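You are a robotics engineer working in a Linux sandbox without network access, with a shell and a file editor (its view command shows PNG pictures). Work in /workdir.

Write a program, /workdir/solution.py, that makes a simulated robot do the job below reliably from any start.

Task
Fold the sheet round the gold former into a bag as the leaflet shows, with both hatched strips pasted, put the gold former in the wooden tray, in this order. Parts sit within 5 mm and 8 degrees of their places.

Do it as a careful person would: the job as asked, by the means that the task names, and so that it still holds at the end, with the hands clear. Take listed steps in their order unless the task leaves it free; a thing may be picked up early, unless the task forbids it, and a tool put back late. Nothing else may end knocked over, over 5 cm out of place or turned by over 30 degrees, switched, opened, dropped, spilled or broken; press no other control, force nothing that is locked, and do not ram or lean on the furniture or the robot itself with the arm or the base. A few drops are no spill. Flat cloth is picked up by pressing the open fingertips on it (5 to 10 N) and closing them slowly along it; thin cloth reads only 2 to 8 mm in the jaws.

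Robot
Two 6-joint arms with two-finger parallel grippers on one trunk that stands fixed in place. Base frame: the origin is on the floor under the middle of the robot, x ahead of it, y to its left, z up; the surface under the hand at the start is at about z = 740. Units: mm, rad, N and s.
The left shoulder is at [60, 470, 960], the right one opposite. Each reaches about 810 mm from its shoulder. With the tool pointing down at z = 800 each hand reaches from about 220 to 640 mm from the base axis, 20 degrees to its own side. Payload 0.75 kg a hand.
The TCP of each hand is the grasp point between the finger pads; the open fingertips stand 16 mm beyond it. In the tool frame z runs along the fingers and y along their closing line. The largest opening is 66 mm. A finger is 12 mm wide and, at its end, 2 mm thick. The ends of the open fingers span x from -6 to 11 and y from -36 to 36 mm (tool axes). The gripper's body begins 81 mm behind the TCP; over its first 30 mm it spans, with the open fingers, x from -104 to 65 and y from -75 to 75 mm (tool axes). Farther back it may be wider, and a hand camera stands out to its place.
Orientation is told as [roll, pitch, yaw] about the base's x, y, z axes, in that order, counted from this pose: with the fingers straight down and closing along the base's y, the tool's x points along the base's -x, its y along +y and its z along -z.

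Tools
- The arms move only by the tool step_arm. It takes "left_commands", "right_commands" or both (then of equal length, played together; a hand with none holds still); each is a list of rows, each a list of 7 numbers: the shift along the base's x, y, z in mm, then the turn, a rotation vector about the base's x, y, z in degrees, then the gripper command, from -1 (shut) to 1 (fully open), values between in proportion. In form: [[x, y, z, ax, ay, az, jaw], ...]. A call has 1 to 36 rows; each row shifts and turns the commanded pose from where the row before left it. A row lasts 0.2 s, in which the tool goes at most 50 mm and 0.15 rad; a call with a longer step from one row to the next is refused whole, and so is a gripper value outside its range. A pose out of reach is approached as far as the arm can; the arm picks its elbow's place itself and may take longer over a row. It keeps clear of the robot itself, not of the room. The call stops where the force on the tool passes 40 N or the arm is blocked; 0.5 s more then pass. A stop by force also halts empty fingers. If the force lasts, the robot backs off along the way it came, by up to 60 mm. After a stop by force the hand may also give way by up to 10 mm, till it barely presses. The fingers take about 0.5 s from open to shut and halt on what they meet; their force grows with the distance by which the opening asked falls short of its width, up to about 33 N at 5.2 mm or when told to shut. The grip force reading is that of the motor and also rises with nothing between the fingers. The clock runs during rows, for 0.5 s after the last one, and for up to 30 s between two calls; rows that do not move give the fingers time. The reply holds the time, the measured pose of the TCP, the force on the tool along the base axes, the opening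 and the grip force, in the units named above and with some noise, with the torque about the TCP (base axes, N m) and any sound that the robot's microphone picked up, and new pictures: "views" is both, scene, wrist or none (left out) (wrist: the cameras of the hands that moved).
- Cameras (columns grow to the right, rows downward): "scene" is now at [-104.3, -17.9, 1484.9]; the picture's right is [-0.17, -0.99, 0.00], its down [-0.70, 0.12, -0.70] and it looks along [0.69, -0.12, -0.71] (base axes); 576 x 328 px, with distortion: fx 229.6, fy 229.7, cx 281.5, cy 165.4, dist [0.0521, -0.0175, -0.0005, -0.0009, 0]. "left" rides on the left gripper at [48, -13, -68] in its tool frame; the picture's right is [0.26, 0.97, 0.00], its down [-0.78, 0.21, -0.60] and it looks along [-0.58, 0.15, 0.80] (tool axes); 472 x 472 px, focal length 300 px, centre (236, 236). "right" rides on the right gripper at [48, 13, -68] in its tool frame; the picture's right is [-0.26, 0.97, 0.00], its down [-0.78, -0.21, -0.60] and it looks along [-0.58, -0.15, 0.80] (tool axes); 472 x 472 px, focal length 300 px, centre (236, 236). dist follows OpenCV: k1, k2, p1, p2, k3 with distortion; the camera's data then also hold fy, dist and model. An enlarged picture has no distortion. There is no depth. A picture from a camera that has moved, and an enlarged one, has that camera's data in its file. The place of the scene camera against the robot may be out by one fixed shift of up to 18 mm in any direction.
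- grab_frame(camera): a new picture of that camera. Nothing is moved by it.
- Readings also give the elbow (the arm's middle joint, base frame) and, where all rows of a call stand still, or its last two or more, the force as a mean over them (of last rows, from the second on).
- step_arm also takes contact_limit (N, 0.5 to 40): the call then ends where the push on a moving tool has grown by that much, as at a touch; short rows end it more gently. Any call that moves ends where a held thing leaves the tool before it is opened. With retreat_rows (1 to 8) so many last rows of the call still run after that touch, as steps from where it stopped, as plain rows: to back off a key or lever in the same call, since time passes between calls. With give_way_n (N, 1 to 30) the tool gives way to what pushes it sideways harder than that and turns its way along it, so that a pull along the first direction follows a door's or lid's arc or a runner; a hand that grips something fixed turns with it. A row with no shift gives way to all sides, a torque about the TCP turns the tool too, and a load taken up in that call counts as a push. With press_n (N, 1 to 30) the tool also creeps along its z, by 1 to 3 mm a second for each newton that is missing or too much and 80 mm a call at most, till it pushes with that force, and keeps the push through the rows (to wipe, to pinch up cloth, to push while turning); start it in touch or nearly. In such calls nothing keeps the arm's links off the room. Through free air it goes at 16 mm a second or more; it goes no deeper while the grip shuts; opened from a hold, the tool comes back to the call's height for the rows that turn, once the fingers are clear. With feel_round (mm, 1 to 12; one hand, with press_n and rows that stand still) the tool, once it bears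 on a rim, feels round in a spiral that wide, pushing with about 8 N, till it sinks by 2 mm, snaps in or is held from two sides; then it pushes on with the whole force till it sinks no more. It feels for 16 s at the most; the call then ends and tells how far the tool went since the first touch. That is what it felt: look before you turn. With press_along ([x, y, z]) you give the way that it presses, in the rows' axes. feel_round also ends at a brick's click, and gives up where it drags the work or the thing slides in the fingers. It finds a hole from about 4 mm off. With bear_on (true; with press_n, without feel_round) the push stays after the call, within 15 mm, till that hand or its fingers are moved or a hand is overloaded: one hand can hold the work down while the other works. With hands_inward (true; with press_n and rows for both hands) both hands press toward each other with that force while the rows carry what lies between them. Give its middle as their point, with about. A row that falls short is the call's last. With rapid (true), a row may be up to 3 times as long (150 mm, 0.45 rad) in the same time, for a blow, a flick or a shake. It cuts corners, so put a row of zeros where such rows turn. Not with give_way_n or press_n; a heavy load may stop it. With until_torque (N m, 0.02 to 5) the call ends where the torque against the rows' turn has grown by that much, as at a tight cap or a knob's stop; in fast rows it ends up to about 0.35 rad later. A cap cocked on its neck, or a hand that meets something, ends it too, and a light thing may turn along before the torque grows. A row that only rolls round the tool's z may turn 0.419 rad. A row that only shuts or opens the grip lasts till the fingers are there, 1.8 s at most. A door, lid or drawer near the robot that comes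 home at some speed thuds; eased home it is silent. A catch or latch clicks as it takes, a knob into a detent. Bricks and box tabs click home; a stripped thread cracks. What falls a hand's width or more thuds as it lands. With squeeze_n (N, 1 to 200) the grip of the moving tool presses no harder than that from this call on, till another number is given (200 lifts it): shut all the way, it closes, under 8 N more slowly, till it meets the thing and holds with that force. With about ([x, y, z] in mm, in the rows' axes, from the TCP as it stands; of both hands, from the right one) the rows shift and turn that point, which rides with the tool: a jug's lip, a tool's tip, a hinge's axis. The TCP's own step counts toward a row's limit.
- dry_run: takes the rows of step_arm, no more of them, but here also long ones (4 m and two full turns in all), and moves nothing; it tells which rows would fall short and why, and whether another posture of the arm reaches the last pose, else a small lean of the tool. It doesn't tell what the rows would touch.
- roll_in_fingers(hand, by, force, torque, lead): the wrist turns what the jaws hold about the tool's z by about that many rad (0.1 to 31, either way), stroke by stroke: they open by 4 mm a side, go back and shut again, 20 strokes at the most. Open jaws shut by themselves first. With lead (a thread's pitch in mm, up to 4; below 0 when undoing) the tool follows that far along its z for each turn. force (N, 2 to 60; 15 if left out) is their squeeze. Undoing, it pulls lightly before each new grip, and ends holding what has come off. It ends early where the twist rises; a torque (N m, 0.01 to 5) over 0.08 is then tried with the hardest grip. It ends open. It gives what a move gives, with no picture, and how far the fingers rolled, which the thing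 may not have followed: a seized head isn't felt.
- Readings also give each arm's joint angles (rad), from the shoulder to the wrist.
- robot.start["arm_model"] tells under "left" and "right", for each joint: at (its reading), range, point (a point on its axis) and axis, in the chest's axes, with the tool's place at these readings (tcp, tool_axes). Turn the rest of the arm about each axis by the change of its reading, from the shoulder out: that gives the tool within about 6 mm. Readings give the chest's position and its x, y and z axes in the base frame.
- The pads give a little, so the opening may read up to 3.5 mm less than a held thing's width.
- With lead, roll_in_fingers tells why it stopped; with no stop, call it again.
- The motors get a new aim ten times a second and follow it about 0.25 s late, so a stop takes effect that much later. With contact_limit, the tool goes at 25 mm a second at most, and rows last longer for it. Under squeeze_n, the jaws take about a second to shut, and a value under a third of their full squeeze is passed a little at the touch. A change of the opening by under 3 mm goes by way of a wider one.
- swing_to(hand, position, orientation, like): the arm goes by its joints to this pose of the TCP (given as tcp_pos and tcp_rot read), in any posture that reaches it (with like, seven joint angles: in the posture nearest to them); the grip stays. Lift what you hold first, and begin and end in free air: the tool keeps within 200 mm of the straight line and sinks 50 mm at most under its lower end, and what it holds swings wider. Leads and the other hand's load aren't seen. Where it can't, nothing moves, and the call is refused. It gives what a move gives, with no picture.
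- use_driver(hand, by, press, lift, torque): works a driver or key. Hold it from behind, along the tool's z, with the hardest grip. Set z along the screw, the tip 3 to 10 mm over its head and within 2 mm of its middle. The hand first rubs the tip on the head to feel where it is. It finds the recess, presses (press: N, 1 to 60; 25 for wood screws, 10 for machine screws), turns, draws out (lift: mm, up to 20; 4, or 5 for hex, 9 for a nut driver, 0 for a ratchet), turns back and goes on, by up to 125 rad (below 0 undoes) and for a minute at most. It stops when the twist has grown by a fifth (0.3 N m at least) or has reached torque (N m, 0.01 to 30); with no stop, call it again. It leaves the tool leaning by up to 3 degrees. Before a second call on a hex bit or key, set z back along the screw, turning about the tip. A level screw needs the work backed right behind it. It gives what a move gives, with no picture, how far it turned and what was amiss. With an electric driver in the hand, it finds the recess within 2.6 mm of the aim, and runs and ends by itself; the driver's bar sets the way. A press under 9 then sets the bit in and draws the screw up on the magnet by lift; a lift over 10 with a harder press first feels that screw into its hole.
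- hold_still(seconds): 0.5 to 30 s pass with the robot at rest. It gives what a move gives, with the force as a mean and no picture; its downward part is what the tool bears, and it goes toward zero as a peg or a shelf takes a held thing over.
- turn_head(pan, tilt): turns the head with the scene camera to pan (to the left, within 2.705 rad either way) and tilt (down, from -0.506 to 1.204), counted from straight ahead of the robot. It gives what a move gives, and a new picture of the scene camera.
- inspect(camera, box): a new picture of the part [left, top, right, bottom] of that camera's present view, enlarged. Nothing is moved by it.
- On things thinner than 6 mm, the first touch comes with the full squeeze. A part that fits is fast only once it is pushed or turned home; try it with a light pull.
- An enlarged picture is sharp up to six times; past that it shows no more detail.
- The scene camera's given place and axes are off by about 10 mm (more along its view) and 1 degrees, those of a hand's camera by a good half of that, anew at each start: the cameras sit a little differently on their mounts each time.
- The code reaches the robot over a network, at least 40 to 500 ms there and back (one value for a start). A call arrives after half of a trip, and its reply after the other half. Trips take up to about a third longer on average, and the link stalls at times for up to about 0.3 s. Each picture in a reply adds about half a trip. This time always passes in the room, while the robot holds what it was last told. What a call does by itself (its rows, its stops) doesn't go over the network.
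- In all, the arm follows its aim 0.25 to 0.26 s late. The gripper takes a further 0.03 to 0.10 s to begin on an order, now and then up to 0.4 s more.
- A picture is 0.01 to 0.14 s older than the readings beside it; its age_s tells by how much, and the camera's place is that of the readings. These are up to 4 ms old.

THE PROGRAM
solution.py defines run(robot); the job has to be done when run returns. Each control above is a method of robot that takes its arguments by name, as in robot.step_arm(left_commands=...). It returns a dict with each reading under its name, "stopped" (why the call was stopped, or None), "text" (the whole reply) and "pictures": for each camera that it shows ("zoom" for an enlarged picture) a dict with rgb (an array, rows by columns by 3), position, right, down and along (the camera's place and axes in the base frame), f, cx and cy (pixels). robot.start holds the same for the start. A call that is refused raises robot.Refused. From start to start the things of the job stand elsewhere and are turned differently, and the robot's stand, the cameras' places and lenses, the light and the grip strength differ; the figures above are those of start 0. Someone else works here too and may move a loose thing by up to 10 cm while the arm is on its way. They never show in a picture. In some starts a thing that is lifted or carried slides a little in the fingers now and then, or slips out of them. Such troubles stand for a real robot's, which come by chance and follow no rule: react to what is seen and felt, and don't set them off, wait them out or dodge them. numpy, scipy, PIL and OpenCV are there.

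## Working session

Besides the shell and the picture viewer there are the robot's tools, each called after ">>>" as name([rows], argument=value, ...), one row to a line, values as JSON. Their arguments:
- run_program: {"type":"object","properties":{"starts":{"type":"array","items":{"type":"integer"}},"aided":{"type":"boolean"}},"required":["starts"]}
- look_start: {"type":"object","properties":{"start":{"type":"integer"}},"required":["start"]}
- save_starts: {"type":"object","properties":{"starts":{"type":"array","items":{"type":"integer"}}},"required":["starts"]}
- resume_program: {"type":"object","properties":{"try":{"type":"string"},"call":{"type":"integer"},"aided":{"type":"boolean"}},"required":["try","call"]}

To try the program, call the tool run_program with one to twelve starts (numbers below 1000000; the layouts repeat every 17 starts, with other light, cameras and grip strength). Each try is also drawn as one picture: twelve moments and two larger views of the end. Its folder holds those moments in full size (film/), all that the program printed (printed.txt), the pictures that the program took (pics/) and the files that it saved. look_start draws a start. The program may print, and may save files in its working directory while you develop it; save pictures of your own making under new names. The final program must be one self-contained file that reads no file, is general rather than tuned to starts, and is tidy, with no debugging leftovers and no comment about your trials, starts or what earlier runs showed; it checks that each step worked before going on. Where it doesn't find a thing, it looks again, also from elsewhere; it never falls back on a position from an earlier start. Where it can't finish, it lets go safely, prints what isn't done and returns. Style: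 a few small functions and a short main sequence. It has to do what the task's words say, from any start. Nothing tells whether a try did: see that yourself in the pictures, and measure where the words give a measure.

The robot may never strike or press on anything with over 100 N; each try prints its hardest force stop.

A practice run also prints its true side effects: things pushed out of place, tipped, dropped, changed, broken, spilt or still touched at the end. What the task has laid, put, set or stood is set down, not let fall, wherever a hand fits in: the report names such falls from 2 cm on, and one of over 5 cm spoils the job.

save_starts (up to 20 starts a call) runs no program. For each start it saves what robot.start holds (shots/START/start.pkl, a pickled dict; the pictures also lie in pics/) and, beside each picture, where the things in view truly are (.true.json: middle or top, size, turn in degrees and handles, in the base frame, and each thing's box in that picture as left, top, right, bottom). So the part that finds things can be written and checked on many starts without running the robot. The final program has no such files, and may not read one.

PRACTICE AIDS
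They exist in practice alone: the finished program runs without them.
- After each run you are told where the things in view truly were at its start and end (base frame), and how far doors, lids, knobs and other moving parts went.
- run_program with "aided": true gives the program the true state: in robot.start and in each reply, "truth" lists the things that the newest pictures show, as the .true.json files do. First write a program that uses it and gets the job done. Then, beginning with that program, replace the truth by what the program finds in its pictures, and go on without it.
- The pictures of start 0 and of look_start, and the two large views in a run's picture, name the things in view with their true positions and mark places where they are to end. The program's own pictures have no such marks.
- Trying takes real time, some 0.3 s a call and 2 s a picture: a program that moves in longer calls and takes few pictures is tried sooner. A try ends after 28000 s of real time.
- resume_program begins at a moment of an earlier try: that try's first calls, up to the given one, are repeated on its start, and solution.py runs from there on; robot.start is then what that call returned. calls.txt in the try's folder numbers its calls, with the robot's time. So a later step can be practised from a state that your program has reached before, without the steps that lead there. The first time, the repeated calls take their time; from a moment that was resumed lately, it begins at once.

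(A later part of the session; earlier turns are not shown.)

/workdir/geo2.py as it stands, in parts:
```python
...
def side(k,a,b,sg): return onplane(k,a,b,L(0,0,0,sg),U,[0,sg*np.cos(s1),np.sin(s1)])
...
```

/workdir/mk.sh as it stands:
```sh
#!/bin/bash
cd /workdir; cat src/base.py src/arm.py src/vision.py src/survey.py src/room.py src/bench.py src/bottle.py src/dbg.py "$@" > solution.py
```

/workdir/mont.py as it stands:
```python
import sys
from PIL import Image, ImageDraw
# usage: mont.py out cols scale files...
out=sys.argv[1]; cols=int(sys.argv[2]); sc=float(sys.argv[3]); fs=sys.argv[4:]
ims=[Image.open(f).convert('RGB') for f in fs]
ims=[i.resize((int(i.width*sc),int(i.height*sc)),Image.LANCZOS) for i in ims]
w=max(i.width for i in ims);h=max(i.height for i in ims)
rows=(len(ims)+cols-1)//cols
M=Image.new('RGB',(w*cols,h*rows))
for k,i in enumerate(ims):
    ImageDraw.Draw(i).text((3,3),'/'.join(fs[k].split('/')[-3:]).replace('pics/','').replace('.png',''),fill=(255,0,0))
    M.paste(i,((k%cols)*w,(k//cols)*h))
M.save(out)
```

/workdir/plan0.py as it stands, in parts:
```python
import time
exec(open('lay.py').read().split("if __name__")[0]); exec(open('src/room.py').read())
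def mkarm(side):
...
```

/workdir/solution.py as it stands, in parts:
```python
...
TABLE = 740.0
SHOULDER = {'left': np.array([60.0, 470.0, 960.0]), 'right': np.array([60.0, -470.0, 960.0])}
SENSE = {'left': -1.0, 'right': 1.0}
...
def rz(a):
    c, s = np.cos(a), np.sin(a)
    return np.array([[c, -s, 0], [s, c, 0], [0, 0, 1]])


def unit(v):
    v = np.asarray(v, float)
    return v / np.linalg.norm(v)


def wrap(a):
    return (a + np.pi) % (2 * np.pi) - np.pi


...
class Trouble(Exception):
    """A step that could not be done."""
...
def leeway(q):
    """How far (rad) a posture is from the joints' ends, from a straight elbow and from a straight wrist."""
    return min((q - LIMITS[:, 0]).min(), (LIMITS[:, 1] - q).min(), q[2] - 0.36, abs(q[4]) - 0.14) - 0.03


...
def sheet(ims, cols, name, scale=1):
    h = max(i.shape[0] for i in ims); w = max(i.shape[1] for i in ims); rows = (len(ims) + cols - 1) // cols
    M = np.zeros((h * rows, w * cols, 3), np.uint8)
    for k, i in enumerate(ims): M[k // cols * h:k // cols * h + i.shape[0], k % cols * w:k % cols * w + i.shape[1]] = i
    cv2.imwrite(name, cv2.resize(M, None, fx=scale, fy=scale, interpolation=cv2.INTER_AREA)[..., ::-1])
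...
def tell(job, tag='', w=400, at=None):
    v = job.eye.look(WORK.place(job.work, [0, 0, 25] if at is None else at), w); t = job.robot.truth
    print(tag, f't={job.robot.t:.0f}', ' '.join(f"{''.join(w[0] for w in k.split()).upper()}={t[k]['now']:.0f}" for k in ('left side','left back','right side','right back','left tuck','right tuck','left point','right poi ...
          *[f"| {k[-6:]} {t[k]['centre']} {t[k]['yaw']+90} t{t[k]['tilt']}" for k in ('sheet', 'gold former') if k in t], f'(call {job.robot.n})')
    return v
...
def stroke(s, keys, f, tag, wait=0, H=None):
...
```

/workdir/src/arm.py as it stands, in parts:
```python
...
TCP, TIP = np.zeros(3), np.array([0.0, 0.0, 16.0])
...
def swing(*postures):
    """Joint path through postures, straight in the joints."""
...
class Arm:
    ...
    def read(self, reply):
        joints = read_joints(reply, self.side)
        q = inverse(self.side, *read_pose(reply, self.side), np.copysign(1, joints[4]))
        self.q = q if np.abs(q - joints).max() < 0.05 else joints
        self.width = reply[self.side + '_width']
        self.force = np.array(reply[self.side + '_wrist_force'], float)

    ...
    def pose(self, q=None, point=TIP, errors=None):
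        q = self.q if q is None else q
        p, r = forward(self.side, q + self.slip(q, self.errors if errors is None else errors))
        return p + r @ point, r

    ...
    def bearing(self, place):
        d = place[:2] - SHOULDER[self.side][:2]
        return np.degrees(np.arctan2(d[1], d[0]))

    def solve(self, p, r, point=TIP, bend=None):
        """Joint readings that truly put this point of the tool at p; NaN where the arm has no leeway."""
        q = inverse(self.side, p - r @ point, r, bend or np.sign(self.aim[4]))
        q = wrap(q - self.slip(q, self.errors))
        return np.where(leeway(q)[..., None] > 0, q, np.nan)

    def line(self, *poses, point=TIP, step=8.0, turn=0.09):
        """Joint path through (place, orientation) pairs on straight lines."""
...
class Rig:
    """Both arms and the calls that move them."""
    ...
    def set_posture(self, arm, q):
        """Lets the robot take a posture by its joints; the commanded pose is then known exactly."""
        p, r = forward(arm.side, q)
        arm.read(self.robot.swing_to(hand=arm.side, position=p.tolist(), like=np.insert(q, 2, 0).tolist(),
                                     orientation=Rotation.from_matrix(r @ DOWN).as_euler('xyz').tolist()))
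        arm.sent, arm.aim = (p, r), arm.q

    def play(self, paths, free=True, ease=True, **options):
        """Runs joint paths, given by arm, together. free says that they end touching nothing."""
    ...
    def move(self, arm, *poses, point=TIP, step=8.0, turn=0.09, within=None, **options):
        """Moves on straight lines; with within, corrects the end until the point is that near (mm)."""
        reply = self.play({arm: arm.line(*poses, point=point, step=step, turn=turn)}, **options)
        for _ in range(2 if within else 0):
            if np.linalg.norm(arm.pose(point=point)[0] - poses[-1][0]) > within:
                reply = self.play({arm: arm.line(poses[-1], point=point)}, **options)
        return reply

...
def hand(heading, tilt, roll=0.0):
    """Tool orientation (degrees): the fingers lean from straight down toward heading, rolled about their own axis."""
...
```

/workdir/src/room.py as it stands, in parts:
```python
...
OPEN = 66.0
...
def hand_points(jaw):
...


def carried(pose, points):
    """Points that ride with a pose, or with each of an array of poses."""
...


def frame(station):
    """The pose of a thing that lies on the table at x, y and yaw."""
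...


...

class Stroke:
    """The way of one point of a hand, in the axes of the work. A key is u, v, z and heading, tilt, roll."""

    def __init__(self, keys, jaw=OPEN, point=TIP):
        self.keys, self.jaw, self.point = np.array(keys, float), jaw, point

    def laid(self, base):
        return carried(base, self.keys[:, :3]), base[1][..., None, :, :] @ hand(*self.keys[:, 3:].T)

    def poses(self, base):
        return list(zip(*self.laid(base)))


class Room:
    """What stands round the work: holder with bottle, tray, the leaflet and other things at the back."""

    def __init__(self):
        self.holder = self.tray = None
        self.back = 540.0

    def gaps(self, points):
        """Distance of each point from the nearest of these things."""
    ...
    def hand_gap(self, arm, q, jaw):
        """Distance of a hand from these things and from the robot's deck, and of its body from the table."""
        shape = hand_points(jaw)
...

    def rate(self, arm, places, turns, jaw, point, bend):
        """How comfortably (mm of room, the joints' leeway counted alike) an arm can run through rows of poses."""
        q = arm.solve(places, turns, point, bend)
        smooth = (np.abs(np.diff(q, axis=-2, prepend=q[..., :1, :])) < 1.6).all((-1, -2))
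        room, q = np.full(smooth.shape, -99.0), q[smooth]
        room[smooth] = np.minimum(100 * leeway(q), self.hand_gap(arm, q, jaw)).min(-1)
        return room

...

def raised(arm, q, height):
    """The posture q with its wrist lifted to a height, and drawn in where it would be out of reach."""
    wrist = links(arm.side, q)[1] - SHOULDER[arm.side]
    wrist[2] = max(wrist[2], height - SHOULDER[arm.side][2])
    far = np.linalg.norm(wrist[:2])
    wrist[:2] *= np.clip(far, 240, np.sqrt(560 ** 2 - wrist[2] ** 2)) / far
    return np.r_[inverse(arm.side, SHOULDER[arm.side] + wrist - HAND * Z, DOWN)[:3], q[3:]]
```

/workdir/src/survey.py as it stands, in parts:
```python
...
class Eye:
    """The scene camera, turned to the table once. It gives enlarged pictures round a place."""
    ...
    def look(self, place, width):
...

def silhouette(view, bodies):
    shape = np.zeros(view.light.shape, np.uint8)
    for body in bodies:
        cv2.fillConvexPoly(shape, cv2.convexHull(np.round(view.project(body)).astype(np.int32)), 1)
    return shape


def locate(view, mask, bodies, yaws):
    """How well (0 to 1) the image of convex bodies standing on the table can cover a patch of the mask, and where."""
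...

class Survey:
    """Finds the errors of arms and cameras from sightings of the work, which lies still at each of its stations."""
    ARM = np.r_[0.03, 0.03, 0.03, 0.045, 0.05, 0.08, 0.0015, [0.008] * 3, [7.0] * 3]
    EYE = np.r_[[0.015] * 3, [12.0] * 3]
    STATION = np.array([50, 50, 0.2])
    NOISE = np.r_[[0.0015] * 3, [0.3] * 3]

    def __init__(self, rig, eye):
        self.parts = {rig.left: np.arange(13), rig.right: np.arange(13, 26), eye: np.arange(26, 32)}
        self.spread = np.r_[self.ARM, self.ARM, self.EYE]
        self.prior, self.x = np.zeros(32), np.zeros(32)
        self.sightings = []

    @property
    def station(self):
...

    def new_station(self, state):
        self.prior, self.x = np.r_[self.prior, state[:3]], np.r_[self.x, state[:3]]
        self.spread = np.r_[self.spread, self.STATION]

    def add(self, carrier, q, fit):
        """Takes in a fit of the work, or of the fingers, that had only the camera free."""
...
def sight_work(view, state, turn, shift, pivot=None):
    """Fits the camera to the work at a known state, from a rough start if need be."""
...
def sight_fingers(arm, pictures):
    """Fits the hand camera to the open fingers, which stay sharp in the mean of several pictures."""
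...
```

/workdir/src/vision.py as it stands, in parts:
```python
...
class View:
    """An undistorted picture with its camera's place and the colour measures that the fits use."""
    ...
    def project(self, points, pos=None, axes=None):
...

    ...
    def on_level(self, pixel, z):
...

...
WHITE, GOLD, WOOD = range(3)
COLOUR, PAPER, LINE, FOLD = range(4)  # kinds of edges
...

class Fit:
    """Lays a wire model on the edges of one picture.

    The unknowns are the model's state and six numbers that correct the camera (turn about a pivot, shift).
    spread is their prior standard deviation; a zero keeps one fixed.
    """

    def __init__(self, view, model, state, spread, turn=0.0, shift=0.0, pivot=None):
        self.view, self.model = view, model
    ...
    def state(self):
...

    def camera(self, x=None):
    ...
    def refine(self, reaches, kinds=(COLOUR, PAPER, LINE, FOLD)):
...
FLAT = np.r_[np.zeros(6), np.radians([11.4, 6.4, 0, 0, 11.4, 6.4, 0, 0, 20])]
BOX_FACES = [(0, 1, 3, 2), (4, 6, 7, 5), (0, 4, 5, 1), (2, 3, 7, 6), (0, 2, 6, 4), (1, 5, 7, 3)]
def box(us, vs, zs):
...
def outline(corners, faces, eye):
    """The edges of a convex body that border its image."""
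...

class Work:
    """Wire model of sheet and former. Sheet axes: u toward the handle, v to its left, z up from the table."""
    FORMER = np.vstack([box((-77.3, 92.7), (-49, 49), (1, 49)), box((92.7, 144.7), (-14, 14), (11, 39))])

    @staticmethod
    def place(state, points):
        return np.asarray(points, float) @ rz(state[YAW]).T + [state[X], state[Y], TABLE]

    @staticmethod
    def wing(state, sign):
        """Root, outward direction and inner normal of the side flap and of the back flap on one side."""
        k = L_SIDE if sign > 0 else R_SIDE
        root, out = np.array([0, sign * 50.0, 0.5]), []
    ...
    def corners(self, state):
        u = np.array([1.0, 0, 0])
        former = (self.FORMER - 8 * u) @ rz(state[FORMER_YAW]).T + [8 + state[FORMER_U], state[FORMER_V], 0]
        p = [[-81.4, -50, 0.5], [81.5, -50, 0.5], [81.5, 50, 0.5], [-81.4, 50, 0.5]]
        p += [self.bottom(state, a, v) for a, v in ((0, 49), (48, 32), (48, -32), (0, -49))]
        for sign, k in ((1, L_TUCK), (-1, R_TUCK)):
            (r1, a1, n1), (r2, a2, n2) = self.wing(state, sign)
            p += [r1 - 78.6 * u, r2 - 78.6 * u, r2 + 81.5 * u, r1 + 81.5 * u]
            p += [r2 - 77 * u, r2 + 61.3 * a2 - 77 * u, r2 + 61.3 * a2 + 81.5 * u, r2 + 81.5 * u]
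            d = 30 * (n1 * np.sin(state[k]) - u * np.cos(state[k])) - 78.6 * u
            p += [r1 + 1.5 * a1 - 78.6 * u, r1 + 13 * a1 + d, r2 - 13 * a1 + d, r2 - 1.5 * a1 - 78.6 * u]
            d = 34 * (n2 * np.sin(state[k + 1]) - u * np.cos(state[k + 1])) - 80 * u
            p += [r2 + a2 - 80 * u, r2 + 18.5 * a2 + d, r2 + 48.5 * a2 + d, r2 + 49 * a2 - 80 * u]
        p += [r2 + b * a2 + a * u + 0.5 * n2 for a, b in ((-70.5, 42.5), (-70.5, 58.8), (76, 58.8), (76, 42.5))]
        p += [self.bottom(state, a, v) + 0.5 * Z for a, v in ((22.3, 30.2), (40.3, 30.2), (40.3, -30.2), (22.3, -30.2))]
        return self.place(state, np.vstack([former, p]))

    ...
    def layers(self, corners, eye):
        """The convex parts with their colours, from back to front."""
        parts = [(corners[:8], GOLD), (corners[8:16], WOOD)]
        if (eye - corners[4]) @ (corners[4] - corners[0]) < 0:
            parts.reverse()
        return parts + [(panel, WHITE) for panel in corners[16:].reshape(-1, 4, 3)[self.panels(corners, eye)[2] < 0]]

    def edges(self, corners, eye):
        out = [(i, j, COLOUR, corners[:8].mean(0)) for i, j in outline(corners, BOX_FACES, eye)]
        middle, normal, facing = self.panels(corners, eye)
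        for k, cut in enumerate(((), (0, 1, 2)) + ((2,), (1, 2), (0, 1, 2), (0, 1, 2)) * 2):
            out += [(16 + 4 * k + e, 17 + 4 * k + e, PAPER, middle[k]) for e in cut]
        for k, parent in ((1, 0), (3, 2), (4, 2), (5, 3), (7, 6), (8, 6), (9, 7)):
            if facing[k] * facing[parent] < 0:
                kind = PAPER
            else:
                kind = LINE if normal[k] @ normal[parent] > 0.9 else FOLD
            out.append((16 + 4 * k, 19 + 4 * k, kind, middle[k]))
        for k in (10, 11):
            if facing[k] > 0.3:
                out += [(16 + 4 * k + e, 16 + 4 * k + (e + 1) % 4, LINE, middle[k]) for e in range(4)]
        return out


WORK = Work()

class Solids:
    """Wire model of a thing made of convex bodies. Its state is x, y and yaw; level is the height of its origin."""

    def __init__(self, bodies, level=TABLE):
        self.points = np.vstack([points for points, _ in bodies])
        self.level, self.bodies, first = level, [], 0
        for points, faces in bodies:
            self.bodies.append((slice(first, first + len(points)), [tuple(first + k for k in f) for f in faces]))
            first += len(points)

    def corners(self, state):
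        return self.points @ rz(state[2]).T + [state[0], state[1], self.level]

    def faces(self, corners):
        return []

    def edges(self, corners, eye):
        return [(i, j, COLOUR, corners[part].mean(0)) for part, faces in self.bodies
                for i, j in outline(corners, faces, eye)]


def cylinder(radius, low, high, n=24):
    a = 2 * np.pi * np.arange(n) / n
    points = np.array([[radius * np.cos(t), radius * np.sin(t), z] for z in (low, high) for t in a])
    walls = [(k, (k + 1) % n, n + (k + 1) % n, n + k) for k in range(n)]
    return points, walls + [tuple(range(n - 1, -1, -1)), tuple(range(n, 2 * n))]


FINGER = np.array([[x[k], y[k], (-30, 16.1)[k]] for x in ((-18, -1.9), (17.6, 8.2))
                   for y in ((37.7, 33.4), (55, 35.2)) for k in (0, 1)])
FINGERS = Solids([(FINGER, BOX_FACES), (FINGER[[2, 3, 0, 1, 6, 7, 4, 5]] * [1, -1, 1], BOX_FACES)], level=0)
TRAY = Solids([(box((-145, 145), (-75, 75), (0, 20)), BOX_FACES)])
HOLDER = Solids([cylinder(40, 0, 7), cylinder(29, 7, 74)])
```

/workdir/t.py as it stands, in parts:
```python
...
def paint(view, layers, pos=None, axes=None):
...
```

```bash
cd /workdir && python - <<'E'
import re
def sub(f,a,b,n=1):
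    s=open(f).read(); assert s.count(a)>=1,(f,a); open(f,'w').write(s.replace(a,b) if n==0 else s.replace(a,b,n))
def cut(f,a,b,new):
    s=open(f).read(); i=s.index(a); j=s.index(b,i) if b else len(s); open(f,'w').write(s[:i]+new+s[j:])
open('ed.py','w').write('''def sub(f,a,b,n=1):
    f='/workdir/src/'+f+'.py'; s=open(f).read(); assert s.count(a)>=1,(f,a); open(f,'w').write(s.replace(a,b) if n==0 else s.replace(a,b,n))
def cut(f,a,b,new):
    f='/workdir/src/'+f+'.py'; s=open(f).read(); i=s.index(a); j=s.index(b,i+1) if b else len(s); open(f,'w').write(s[:i]+new+s[j:])
''')
cut('src/survey.py','def silhouette','class Survey','''def locate(view, model, state, yaws):
    """How well (0 to 1) the image of a model on the table can cover a patch of its colour, and its state there."""
    mask = (view.gold if model.colour == GOLD else view.wood).astype(np.uint8)
    mask = cv2.morphologyEx(cv2.morphologyEx(mask, cv2.MORPH_OPEN, np.ones((2, 2))), cv2.MORPH_CLOSE, np.ones((3, 3)))
    count, labels, stats, middles = cv2.connectedComponentsWithStats(mask)
    best = 0.0, state
    for k in range(1, count):
        target = view.on_level(middles[k], TABLE + 25)[:2]
        if stats[k, cv2.CC_STAT_AREA] < 80 or not (190 < target[0] < 720 and -520 < target[1] < 700):
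            continue
        patch = labels == k
        for yaw in yaws:
            trial = np.r_[target, yaw, state[3:]]
            for _ in range(2):
                m = cv2.moments((paint(view, model, trial) == model.colour).astype(np.uint8))
                if m['m00']:
                    trial[:2] += target - view.on_level(np.array([m['m10'], m['m01']]) / m['m00'], TABLE + 25)[:2]
            image = paint(view, model, trial)
            right = np.where(image == model.colour, patch, (image == WOOD) & view.wood)
            score = np.count_nonzero(right) / np.count_nonzero(patch | (image != WHITE))
            if score > best[0]:
                best = score, trial
    return best


''')
sub('src/survey.py','''    STATION = np.array([50, 50, 0.2])
''','')
sub('src/survey.py','''    def new_station(self, state):''','''    def new_station(self, state, spread):''')
sub('src/survey.py','self.STATION]','spread]')
cut('src/vision.py','class Solids','def cylinder','''class Solids:
    """Wire model of a thing made of convex bodies. Its state is x, y and yaw; level is the height of its origin."""

    def __init__(self, bodies, level=TABLE):
        self.points = np.vstack([points for points, _ in bodies])
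        self.level, self.bodies, self.colour, first = level, [], WOOD, 0
        for points, faces in bodies:
            self.bodies.append((slice(first, first + len(points)), [tuple(first + k for k in f) for f in faces]))
            first += len(points)

    def corners(self, state):
        return self.points @ rz(state[2]).T + [state[0], state[1], self.level]

    def faces(self, corners):
        return []

    def layers(self, corners, eye):
        return [(corners[part], WOOD) for part, _ in self.bodies]

    def edges(self, corners, eye):
        return [(i, j, COLOUR, corners[part].mean(0)) for part, faces in self.bodies
                for i, j in outline(corners, faces, eye)]


class Former(Solids):
    """The former alone, with the origin that it has on the sheet."""

    def __init__(self, level):
        super().__init__([(BLOCK, BOX_FACES)], level)
        self.points, self.colour = np.vstack([BLOCK, HANDLE]), GOLD

    def layers(self, corners, eye):
        return former_layers(corners, eye)


''')
cut('src/vision.py','        parts = [(corners[:8], GOLD)','    def edges','''        outer = corners[16:].reshape(-1, 4, 3)[self.panels(corners, eye)[2] < 0]
        return former_layers(corners, eye) + [(panel, WHITE) for panel in outer]

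''')
cut('src/vision.py','class Work:','    @staticmethod','''BLOCK, HANDLE = box((-77.3, 92.7), (-49, 49), (1, 49)), box((92.7, 144.7), (-14, 14), (11, 39))


def former_layers(corners, eye):
    parts = [(corners[:8], GOLD), (corners[8:16], WOOD)]
    return parts if (eye - corners[4]) @ (corners[4] - corners[0]) > 0 else parts[::-1]


class Work:
    """Wire model of sheet and former. Sheet axes: u toward the handle, v to its left, z up from the table."""
    colour = GOLD

''')
sub('src/vision.py','''        u = np.array([1.0, 0, 0])
        former = (self.FORMER - 8 * u) @ rz(state[FORMER_YAW]).T + [8 + state[FORMER_U], state[FORMER_V], 0]
''','''        former = np.vstack([BLOCK, HANDLE]) @ rz(state[FORMER_YAW]).T + [state[FORMER_U], state[FORMER_V], 0]
''')
s=open('src/vision.py').read(); s=re.sub(r'\* u\b','* U',s); s=s.replace('- u * np.cos','- U * np.cos'); open('src/vision.py','w').write(s)
sub('src/vision.py','''class Fit:''','''def paint(view, model, state, *camera):
    """The colours that a model would show in a view."""
    image = np.zeros(view.light.shape, np.uint8)
    for body, colour in model.layers(model.corners(state), view.pos):
        cv2.fillConvexPoly(image, cv2.convexHull(np.round(view.project(body, *camera)).astype(np.int32)), colour)
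    return image


class Fit:''')
sub('src/vision.py','''TRAY = Solids''','''FORMER, FORMER_IN_TRAY = Former(TABLE - 1), Former(TABLE + 4)
TRAY = Solids''')
sub('src/arm.py','''        d = place[:2] - SHOULDER[self.side][:2]
        return np.degrees(np.arctan2(d[1], d[0]))''','''        d = place[..., :2] - SHOULDER[self.side][:2]
        return np.degrees(np.arctan2(d[..., 1], d[..., 0]))''')
cut('src/room.py','class Stroke','class Room','''class Way:
    """The poses that one point of a hand runs through in the base frame, with the jaws at some opening."""

    def __init__(self, places, turns, jaw, point):
        self.places, self.turns, self.jaw, self.point = places, turns, jaw, point

    def __getitem__(self, part):
        return Way(self.places[part], self.turns[part], self.jaw, self.point)

    def poses(self):
        return zip(self.places, self.turns)


class Stroke:
    """A way in the axes of the work. Heading, tilt and roll hold for all of its places, or are given for each."""

    def __init__(self, places, heading, tilt, roll=0, jaw=OPEN, point=TIP):
        self.places, self.jaw, self.point = np.array(places, float), jaw, np.array(point, float)
        self.turns = np.broadcast_to(hand(heading, tilt, roll), (len(self.places), 3, 3))

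    def at(self, station):
        base = frame(station)
        return Way(carried(base, self.places), base[1][..., None, :, :] @ self.turns, self.jaw, self.point)

    def riding(self, stations):
        """The way at the first of a row of stations, whose end then goes along with the work to the others."""
        way = self.at(stations)
        return Way(np.concatenate([way.places[..., 0, :-1, :], way.places[..., -1, :]], -2),
                   np.concatenate([way.turns[..., 0, :-1, :, :], way.turns[..., -1, :, :]], -3), self.jaw, self.point)


''')
cut('src/room.py','    def rate','def raised','''    def rate(self, arm, way, bend):
        """How comfortably (mm of room, the joints' leeway counted alike) an arm gets as far as each pose of a way."""
        q = arm.solve(way.places, way.turns, way.point, bend)
        smooth = np.logical_and.accumulate((np.abs(np.diff(q, axis=-2, prepend=q[..., :1, :])) < 1.6).all(-1), -1)
        room, q = np.full(smooth.shape, -99.0), q[smooth]
        room[smooth] = np.minimum(100 * leeway(q), self.hand_gap(arm, q, way.jaw))
        return np.minimum.accumulate(room, -1)

    def best(self, arm, strokes, stations):
        """The room that an arm has for the best of several strokes, at each of an array of stations of the work."""
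        return np.max([self.rate(arm, s.at(stations), bend)[..., -1] for s in strokes for bend in (1, -1)], 0)

    def clearance(self, shape, stations):
        return self.gaps(carried(frame(stations), shape)).min(-1)


''')
E
cat > src/bench.py <<'E'


# ---------------------------------------------------------------- the robot at its table

PLACE = np.array([10, 10, 0.1])
ALL_YAWS = np.radians(np.arange(-180, 180, 5))


class Bench:
    """Arms, scene camera and what is known of the things on the table."""

    def __init__(self, robot):
        self.robot, self.rig, self.room = robot, Rig(robot), Room()
        self.left, self.right = self.arms = self.rig.left, self.rig.right
        self.move, self.grip = self.rig.move, self.rig.grip
        self.work = FLAT.copy()
        for arm in self.arms:
            self.rig.set_posture(arm, self.rest(1))
        self.eye = Eye(robot)
        self.survey = Survey(self.rig, self.eye)

    def at(self, *point):
        """A point given in the sheet's axes."""
        return WORK.place(self.work, point)

    def toward(self, *direction):
        return rz(self.work[YAW]) @ direction

    @staticmethod
    def rest(bend):
        return np.array([0, -0.3, 1.8, 0, 1.3 if bend > 0 else -0.5, 0])

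    def gap(self, arm, q):
        """Distance of a hand from everything, the other hand and the level of the work's top included."""
        other = self.right if arm is self.left else self.left
        points = carried(arm.pose(q, TCP), hand_points(OPEN))
        return min(self.room.hand_gap(arm, q, OPEN), points[:, 2].min() - WORK.corners(self.work)[:, 2].max(),
                   cdist(points, carried(other.pose(point=TCP), hand_points(other.jaw))).min() - 15)

    def travel(self, arm, goal, margin=25.0, **options):
        """Takes the arm through free air to a posture, over the things on the table where need be."""
        arm.push = np.zeros(3)
        if goal[4] * arm.aim[4] < 0:
            self.park(arm)
            self.rig.set_posture(arm, self.rest(goal[4]))
        out, down = self.way_up(arm, arm.aim, margin), self.way_up(arm, goal, margin)[::-1]
        wanted = min(margin, self.gap(arm, out[-1]) - 3, self.gap(arm, down[0]) - 3)
        routes = [[]] + [[raised(arm, out[-1], h), raised(arm, down[0], h)] for h in (1050, 1130, 1240)]
        routes.append([routes[-1][0], self.rest(goal[4]), routes[-1][1]])
        for route in routes:
            if min(self.gap(arm, q) for q in swing(out[-1], *route, down[0])) >= wanted:
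                return self.rig.play({arm: swing(*out, *route, *down)}, **options)
        raise Trouble(f'no clear way for the {arm.side} arm')

    def way_up(self, arm, q, margin):
        """Postures that take the hand up from q, edging away from what is near, until it is in the clear."""
        way, (p, r) = [q], arm.pose(q)
        steps = np.array([[0, 0, 20], [8, 0, 20], [0, 8, 20], [-8, 0, 20], [0, -8, 20]])
        while len(way) < 10 and self.gap(arm, way[-1]) < margin + 15:
            higher = arm.solve(p + steps, r, bend=np.sign(q[4]))
            near = np.flatnonzero(np.abs(higher - way[-1]).max(1) < 1)
            if not len(near):
                break
            k = near[np.minimum(self.room.hand_gap(arm, higher[near], OPEN), 15).argmax()]
            way.append(higher[k])
            p = p + steps[k]
        return way

    def park(self, *arms):
        for arm in arms or self.arms:
            if np.abs(arm.aim - self.rest(arm.aim[4])).max() > 0.1:
                self.travel(arm, self.rest(arm.aim[4]))

    def choose(self, arm, ways):
        """The room, the number and the wrist bend of the first of some ways with room enough, else of the roomiest."""
        now = np.sign(arm.aim[4])
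        options = [(self.room.rate(arm, way, bend)[-1], k, bend) for k, way in enumerate(ways) for bend in (now, -now)]
        return max(options, key=lambda option: min(option[0], 15))

    def approach(self, arm, ways):
        """Picks one of several ways, takes the hand to its first pose and returns its number."""
        room, k, bend = self.choose(arm, ways)
        if room < -2:
            raise Trouble(f'no room for the {arm.side} hand')
        arm.jaw = ways[k].jaw
        self.travel(arm, arm.solve(ways[k].places[0], ways[k].turns[0], ways[k].point, bend))
        return k

    def follow(self, arm, way, **options):
        return self.move(arm, *way.poses(), point=way.point, **options)

    def lift(self, arm, *shift):
        """Ends a push and draws the hand away by a shift in the sheet's axes."""
        arm.push, (p, r) = np.zeros(3), arm.pose(arm.aim)
        self.move(arm, (p + self.toward(*shift), r))

    def hand_view(self, arm, on_tool=False):
        """A new picture of a hand's camera, placed in the base frame or in the tool's axes."""
        view = View(self.robot.grab_frame(camera=arm.side)['pictures'][arm.side])
        view.pos, view.axes = arm.camera(None if on_tool else arm.q, arm.errors)
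        return view

    def lookouts(self):
        """Views of the whole table: by the scene camera first, then from above by each hand that is free."""
        for width in (1350, 900):
            yield self.eye.look(np.array([410, 90, TABLE]), width), None
        for arm in self.arms:
            for turn in (0.2, 0.9) if arm.jaw else ():
                self.travel(arm, np.array([turn, 0.0, 1.2, 0, 1.2, 0]))
                view = self.hand_view(arm)
                self.park(arm)
                yield view, arm

    def search(self, name, model, state, yaws, width):
        """Finds a thing anywhere on the table; returns the fit of its model."""
        spread = np.r_[PLACE * [1, 1, len(yaws) > 1], np.zeros(len(state) - 3)]
        for view, arm in self.lookouts():
            score, guess = locate(view, model, state, yaws)
            print('   search', name, round(score, 2), guess[:3] * [1, 1, 57.3])  # DBG
            if score > 0.35:
                close = self.eye.look(model.corners(guess).mean(0), width)
                for v in (close, view) if arm else (close,):
                    fit = Fit(v, model, guess, spread).refine((16, 8), (COLOUR,)).refine((8, 5, 3))
                    print('      fit', round(fit.share, 2), fit.count, fit.state[:3] * [1, 1, 57.3]); show(fit, name)  # DBG
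                    if fit.share > 0.35:
                        return fit
        raise Trouble(f'the {name} is not to be seen')

    def find_holder(self):
        self.room.holder = self.search('holder', HOLDER, np.zeros(3), [0], 300).state

    def find_tray(self):
        self.room.tray = self.search('tray', TRAY, np.zeros(3), ALL_YAWS[18:54], 560).state

    def find_work(self):
        fit = self.search('sheet', WORK, self.work, ALL_YAWS, 560)
        self.work = fit.state
        return fit

    def confirm(self, model, state, width=560):
        """Makes sure, with the hands on the spot, that a thing still lies where it was found."""
        view = self.eye.look(model.corners(state).mean(0), width)
        fit = Fit(view, model, state, np.r_[0.3 * PLACE, np.zeros(len(state) - 3)]).refine((5, 3))
        print('   confirm', round(fit.share, 2), fit.count, (fit.state - state)[:3] * [1, 1, 57.3])  # DBG
        if fit.share < 0.35 or np.abs(model.corners(fit.state) - model.corners(state)).max() > 5:
            show(fit, 'moved')  # DBG
            raise Trouble('something has been moved')

    def viewpoints(self, arm, count):
        """Postures, as unlike as can be, from which the hand camera sees the work."""
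        target, dice = self.at(0, 0, 35), np.random.default_rng(0)
        aside, tilt, roll, far = dice.uniform([-50, 0, -95, 190], [50, 60, 95, 320], (500, 4)).T
        r = hand(arm.bearing(target) + aside, tilt, roll)
        q = arm.solve(target - r @ arm.mount[1] @ unit([0, -0.3, 1]) * far[:, None], r, arm.mount[0], 1)
        options = np.array([o for o in q[leeway(q) > 0.15] if self.gap(arm, o) > 45])
        if not len(options):
            return []
        chosen = [options.mean(0)]
        for _ in range(count):
            apart = np.linalg.norm((options[:, None] - chosen) * [2, 2, 2, 1, 1.5, 0.7], axis=2).min(1)
            chosen.append(options[apart.argmax()])
        return sorted(chosen[1:], key=lambda o: o[3] - 0.5 * o[5])

    def calibrate(self, arm, count):
        """Shows the flat work to the scene camera and then, from so many postures, to a hand's camera."""
        view = self.find_work().view
        self.survey.new_station(self.work, 5 * PLACE)
        self.survey.add(self.eye, None, sight_work(view, self.work, 0.02, 15))
        pictures, good, arm.jaw = [], 0, OPEN
        for q in self.viewpoints(arm, count):
            pictures.append(self.travel(arm, q, margin=42, views='wrist')['pictures'][arm.side])
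            view = View(pictures[-1])
            view.pos, view.axes = arm.camera(arm.q, arm.errors)
            self.work[:3] = self.survey.station
            fit = sight_work(view, self.work, 0.06, 10, arm.pose()[0])
            print(round(fit.share, 2), fit.x[-3:], end=' ')  # DBG
            if fit.share > 0.6:
                self.survey.add(arm, arm.q, fit)
                good += 1
        self.park(arm)
        if good < 0.6 * count:
            raise Trouble(f'the {arm.side} camera does not make out the sheet')
        fit = sight_fingers(arm, pictures)
        print('fingers', round(fit.share, 2))  # DBG
        if fit.share > 0.6:
            self.survey.add(arm, None, fit)
E
cat > src/push.py <<'E'


# ---------------------------------------------------------------- shifting the work to where the hands can get at it

class Push:
    """Fingertips bear on a point of the former and drive it, with its sheet, straight on or round a pivot."""
    SHARES = np.linspace(0, 1, 13)
    FARTHEST, WIDEST = 120, np.radians(72)

    def __init__(self, contact, heading, pivot=None):
        self.ahead, self.pivot, self.strokes = rz(np.radians(heading))[:, 0], pivot, []
        self.sense = 0 if pivot is None else np.sign((contact[0] - pivot) * heading)
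        for tilt in (25, 0):
            for aside in (0, 90, -90, 180) if self.sense else (0, 180):
                overhang = 0.4 - np.tan(np.radians(tilt)) * np.cos(np.radians(aside))
                touch = contact - self.ahead * (5 + 17 * max(overhang, 0))
                places = [touch - 10 * self.ahead + 55 * Z, touch - 10 * self.ahead, touch]
                self.strokes.append(Stroke(places, heading + aside, tilt, 0, 0 if self.sense else OPEN, (3, 0, 16)))

    def stations(self, start, shares=SHARES):
        turn = self.sense * self.WIDEST * shares
        if self.sense:
            local = np.c_[self.pivot * (1 - np.cos(turn)), -self.pivot * np.sin(turn), turn]
        else:
            local = np.outer(self.FARTHEST * shares, self.ahead)
        return carried((start, rz(start[..., YAW])), local)


TUBE_PUSHES = [Push((92.7, 0, 32), 180)] + [push for s in (1, -1) for push in (
    Push((8, -49.5 * s, 32), 90 * s), Push((133, -14 * s, 22), 90 * s, -50), Push((-64, -49.5 * s, 32), 90 * s, 110))]
SHEET_PUSHES = TUBE_PUSHES + [Push((-77.3, 0, 32), 0)]
YAW_WEIGHT = np.array([1, 1, 130])


def footprint(state):
    """Points along the edges of the work, in its own axes."""
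    corners = WORK.corners(np.r_[0, 0, 0, state[3:]]) - TABLE * Z
    panels = corners[16:56].reshape(-1, 4, 3)
    edges = [panels + (np.roll(panels, 1, 1) - panels) * k / 3 for k in range(3)]
    return np.unique(np.vstack([corners[8:16], np.reshape(edges, (-1, 3))]).round(), axis=0)


def least_room(needs, stations):
    """The least of the rooms that several needs have at each station."""
    room = np.full(len(stations), 20.0)
    for need in needs:
        hopeful = room > -8
        if hopeful.any():
            room[hopeful] = np.minimum(room[hopeful], need(stations[hopeful]))
    return room


def outcomes(bench, pushes, starts):
    """All that one push can do from these stations: rows of station, cost, and numbers of start, push and share."""
    shape, rows = footprint(bench.work), []
    for k, push in enumerate(pushes):
        stations = push.stations(starts)
        gap = np.minimum.accumulate(bench.room.clearance(shape, stations[:, 1:]), 1)
        room = np.max([bench.room.rate(arm, s.riding(stations), 1) for arm in bench.arms for s in push.strokes], 0)[:, 3:]
        i, j = np.nonzero((gap > -10) & (room > 4))
        cost = 4 * np.maximum(6 - gap[i, j], 0) + 2 * np.maximum(12 - room[i, j], 0)
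        rows.append(np.c_[stations[i, j + 1], cost, i, np.full(len(i), k), j + 1])
    return np.vstack(rows)


def first_push(bench, pushes, goals, needs, enough):
    """Beam search for a short row of pushes that ends at a good station; returns the first one and its share."""
    tree = cKDTree(np.vstack([goals + [0, 0, 2 * np.pi * k] for k in (-1, 0, 1)]) * YAW_WEIGHT)
    beam = np.r_[bench.work[:2], wrap(bench.work[YAW]), np.zeros(4)][None]
    for depth in range(9):
        found = outcomes(bench, pushes, beam[:, :3])
        if not len(found):
            break
        if depth:
            parents = beam[found[:, 4].astype(int)]
            found[:, 3], found[:, 5:] = found[:, 3] + parents[:, 3], parents[:, 5:]
        distance = tree.query(found[:, :3] * YAW_WEIGHT)[0]
        near = found[distance < 20]
        room = least_room(needs, near[:, :3])
        if (room >= enough).any():
            best = near[np.where(room >= enough, room - 0.2 * near[:, 3] - 0.05 * near[:, 6], -np.inf).argmax()]
            print('   plan', depth + 1, best[:3] * [1, 1, 57.3], best[3:])  # DBG
            return pushes[int(best[5])], int(best[6])
        found = found[np.argsort(distance + found[:, 3])]
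        beam = found[np.sort(np.unique(np.round(found[:, :3] * YAW_WEIGHT / 35), axis=0, return_index=True)[1])[:30]]
    raise Trouble('the work cannot be pushed to where the hands can get at it')


def shove(bench, push, count):
    stations = push.stations(bench.work[:3])[:count + 1]
    ways = [stroke.riding(stations) for stroke in push.strokes]
    arm = max(bench.arms, key=lambda a: bench.choose(a, ways)[0])
    way = ways[bench.approach(arm, ways)]
    bench.confirm(WORK, bench.work)
    bench.follow(arm, way[1:2])
    bench.follow(arm, way[2:], free=False)
    bench.work[:3] = stations[-1]
    bench.lift(arm, *-8 * push.ahead)
    bench.park(arm)
    print('   pushed by', arm.side, 'to', stations[-1] * [1, 1, 57.3])  # DBG


def arrange(bench, pushes, needs, yaws):
    """Pushes the work about until it lies at one of these yaws (degrees) with room for what is to be done next."""
    grid = np.array(np.meshgrid(np.arange(335, 521, 15), np.arange(-100, 301, 20), np.radians(yaws))).reshape(3, -1).T
    room = least_room(needs, grid)
    enough = min(14, room.max() - 3)
    print('   stations', room.max(), (room >= enough).sum())  # DBG
    if enough < -3:
        raise Trouble('there is no room on the table to work in')
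    for _ in range(14):
        if least_room(needs, bench.work[None, :3])[0] >= max(enough - 5, -2):
            return
        shove(bench, *first_push(bench, pushes, grid[room >= enough], needs, enough))
        bench.find_work()
    raise Trouble('the work does not go where it is pushed')
E
cat > src/tube.py <<'E'


# ---------------------------------------------------------------- the tube: sides up, left back down, right back on top

def blade(roll):
    """The tip of the lower finger of an open hand that is rolled by a quarter turn."""
    return 3, 34.3 * np.sign(roll), 16


def wing_stroke(sign, keys, roll=0):
    """A stroke across the left (1) or the right (-1) wing. Each key is a distance from the middle, a height and a tilt."""
    v, z, tilt = np.transpose(keys)
    return Stroke(np.c_[0 * v, sign * v - 0.6, z], -90 * sign, tilt, roll, OPEN, blade(roll) if roll else TIP)


def scoops(sign):
    keys = ((168, 60, 25), (165, 13, 25), (140, 12, 25), (125, 25, 30), (100, 42, 36), (75, 48, 42), (62, 47, 47),
            (105, 48, 38), (142, 62, 30))
    return [wing_stroke(sign, keys, roll) for roll in (90, -90)]


def side_stroke(sign):
    return wing_stroke(sign, ((134, 100, 40), (128, 66, 42), (86, 60, 50), (54, 44, 55)))


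def back_stroke(sign):
    keys = ((60, 50), (56, 86), (33, 76), (27, 57)) if sign > 0 else ((60, 50), (56, 94), (15, 84), (0, 58))
    return wing_stroke(sign, [(v, z, 55) for v, z in keys])


def wing_room(bench, arm, strokes, stations):
    """The room that an arm has for some strokes on the wing that lies on its side."""
    signs, room = wing_of(arm, stations), np.zeros(len(stations))
    for sign in set(signs):
        room[signs == sign] = bench.room.best(arm, strokes(sign), stations[signs == sign])
    return room


def wing_of(arm, station):
    return -SENSE[arm.side] * np.sign(np.cos(station[..., YAW]))


def tube_needs(bench):
    needs = [lambda s: 100 * (np.abs(np.cos(s[:, YAW])) - 0.65), lambda s: s[:, X] - 318,
             lambda s: 3 * bench.room.clearance(footprint(FLAT), s), partial(paste_room, bench, 'side')]
    for strokes in (lambda sign: [side_stroke(sign)], lambda sign: [back_stroke(sign)], scoops):
        needs += [partial(wing_room, bench, arm, strokes) for arm in bench.arms]
    return needs


def together(bench, ways, part, **options):
    paths = {arm: arm.line(*way[part].poses(), point=way.point, step=6) for arm, way in ways.items()}
    bench.rig.play(paths, **options)


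def start_both(bench, strokes):
    ways = {}
    for arm in bench.arms:
        options = [stroke.at(bench.work) for stroke in strokes(wing_of(arm, bench.work))]
        ways[arm] = options[bench.approach(arm, options)]
    return ways


def raise_wings(bench):
    """Both hands scoop the wings up at once, so that their pushes on the work cancel."""
    ways = start_both(bench, scoops)
    bench.confirm(WORK, bench.work)
    together(bench, ways, slice(1, 2))
    for k in range(2, 9, 2):  # DBG
        together(bench, ways, slice(k, k + 1 + (k < 8)), free=False); tell(bench, f'scoop{k}')  # DBG
    bench.work[[L_SIDE, R_SIDE, L_BACK, R_BACK]] = np.radians([44, 44, 10, 10])


def fold_tube(bench):
    ways = start_both(bench, lambda sign: [side_stroke(sign)])
    together(bench, ways, slice(1, None), free=False)
    tell(bench, 'sides')  # DBG
    arms = sorted(bench.arms, key=lambda a: -wing_of(a, bench.work))
    for arm in arms:
        bench.follow(arm, back_stroke(wing_of(arm, bench.work)).at(bench.work), step=6, free=False)
        arm.push = -10 * Z
        bench.rig.play({arm: [arm.aim]}, free=False, ease=False)
        tell(bench, 'back')  # DBG
    bench.robot.hold_still(seconds=6)
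    bench.work[[L_SIDE, R_SIDE, L_BACK, R_BACK]] = np.pi / 2
    for arm in arms:
        bench.lift(arm, 0, 25 * wing_of(arm, bench.work), 30)
    bench.park()
E
grep -n "hold_still\|lift(" runs/028_start0/solution.py | tail -5 | cut -c1-250; awk '/^def run/{f=1} f' runs/027_start0/solution.py | cut -c1-250
```

```text
1141:    job.robot.hold_still(seconds=0.5)
1173:def lift(s, arm, d=(0, 0, 25)):
1183:    tube(j); lift(j, R); lift(j, L); j.park(R); tell(j, 'both up', at=END); keep(j, 'tube')
1188:    lift(j, L, (-20, 0, 10)); lift(j, L, (0, 0, 60)); j.park(L); tell(j, 'free', at=END)
def run(robot):
    j = restore(robot, '/workdir/runs/021_start0/posed.pkl'); L = j.left; R = j.right
    tell(j, 'before', 380)
    b = Bottle(j); b.take()
    b.draw(*strip(j.work, 'side', (0.94, -0.94))); tell(j, 'side')
    b.draw(*strip(j.work, 'bottom', (-0.86, 0.86))); tell(j, 'bottom')
    b.put_back(); tell(j, 'pasted', 380); keep(j, 'pasted')
    wing(j, L, 1); wing(j, R, -1); j.robot.hold_still(seconds=2)
    lift(j, R); lift(j, L); j.park(L, R); tell(j, 'both up'); keep(j, 'tube')
```

```bash
cd /workdir && ls runs/027_start0/pics/*.png | tr '\n' ' '; cat runs/027_start0/printed.txt | cut -c1-200 | head -20; python mont.py pics/m1.png 2 1.2 $(ls runs/027_start0/pics/*zoom.png | head -4)
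```

```text
runs/027_start0/pics/085_zoom.png runs/027_start0/pics/087_left.png runs/027_start0/pics/092_left.png runs/027_start0/pics/095_left.png runs/027_start0/pics/099_left.png runs/027_start0/pics/102_left.png runs/027_start0/pics/106_zoom.png runs/027_start0/pics/109_left.png runs/027_start0/pics/113_left.png runs/027_start0/pics/116_zoom.png runs/027_start0/pics/119_left.png runs/027_start0/pics/122_left.png runs/027_start0/pics/127_zoom.png runs/027_start0/pics/133_zoom.png runs/027_start0/pics/136_zoom.png runs/027_start0/pics/141_zoom.png runs/027_start0/pics/144_zoom.png runs/027_start0/pics/154_zoom.png before t=216 LB=6 LP=-0 | sheet [392.0, 104.0, 740.0] 2.0 t0 | former [425.0, 105.0, 765.0] 2.0 t0 (call 56)
band [424.  430.4 859. ]
band [425.1 430.4 859. ]
nozzle [42.2  0.7 73. ] [28.4  0.  49.4] [-4.9  0.6  1.2]
nozzle [45.2 -0.  71.4] [29.6 -0.2 48.7] [-3.   3.7  1.4]
nozzle [45.2  0.  71.4] [29.7 -0.1 48.7] [-2.3  2.6  1.1]
side t=256 LS=12 LB=6 RS=11 RB=5 LT=-0 RT=-0 LP=-0 RP=-0 B=20 | sheet [392.0, 104.0, 740.0] 2.0 t0 | former [425.0, 105.0, 765.0] 2.0 t0 (call 74)
nozzle [45.3 -0.1 71.4] [29.7 -0.2 48.6] [-3.7  0.4  1.4]
nozzle [45.2  0.  71.5] [29.7 -0.2 48.7] [-4.  -0.2  1. ]
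bottom t=274 LS=12 LB=6 RS=11 RB=5 LT=-0 RT=-0 LP=-0 RP=-0 B=16 | sheet [392.0, 104.0, 740.0] 2.0 t0 | former [425.0, 105.0, 765.0] 2.0 t0 (call 83)
nozzle [39.6  1.5 74.1] [27.   0.5 50.2] [-1.9 -1.7  1. ]
nozzle [39.3  1.3 73.8] [26.7  0.3 50.4] [-3.9  0.9  1.8]
pasted t=295 LS=12 LB=6 RS=11 RB=5 LT=-0 RT=-0 LP=-0 RP=-0 B=16 | sheet [392.0, 104.0, 740.0] 2.0 t0 | former [425.0, 105.0, 765.0] 2.0 t0 (call 93)
KEPT pasted call 94 t 296.4
half t=311 LS=54 LB=15 RS=11 RB=5 LT=-0 RT=-0 LP=-0 RP=-0 B=16 | sheet [392.0, 96.0, 740.0] 2.0 t0 | former [425.0, 97.0, 765.0] 2.0 t0 (call 98)
[ 2.1  0.6 -1.2] [-0.2  2.   1.9]
wing t=316 LS=93 LB=13 RS=11 RB=5 LT=-0 RT=-0 LP=-0 RP=-0 B=16 | sheet [394.0, 85.0, 740.0] 2.0 t0 | former [427.0, 85.0, 765.0] 2.0 t0 (call 101)
half t=333 LS=93 LB=14 RS=7 RB=5 LT=-0 RT=-0 LP=-0 RP=-0 B=16 | sheet [394.0, 85.0, 740.0] 2.0 t0 | former [427.0, 85.0, 765.0] 2.0 t0 (call 105)
[ 1.  -1.3 -1. ] [ 4.6  4.7 -0.1]
wing t=339 LS=93 LB=14 RS=7 RB=5 LT=-0 RT=-0 LP=-0 RP=-0 B=16 | sheet [394.0, 85.0, 740.0] 2.0 t0 | former [427.0, 85.0, 765.0] 2.0 t0 (call 108)
```

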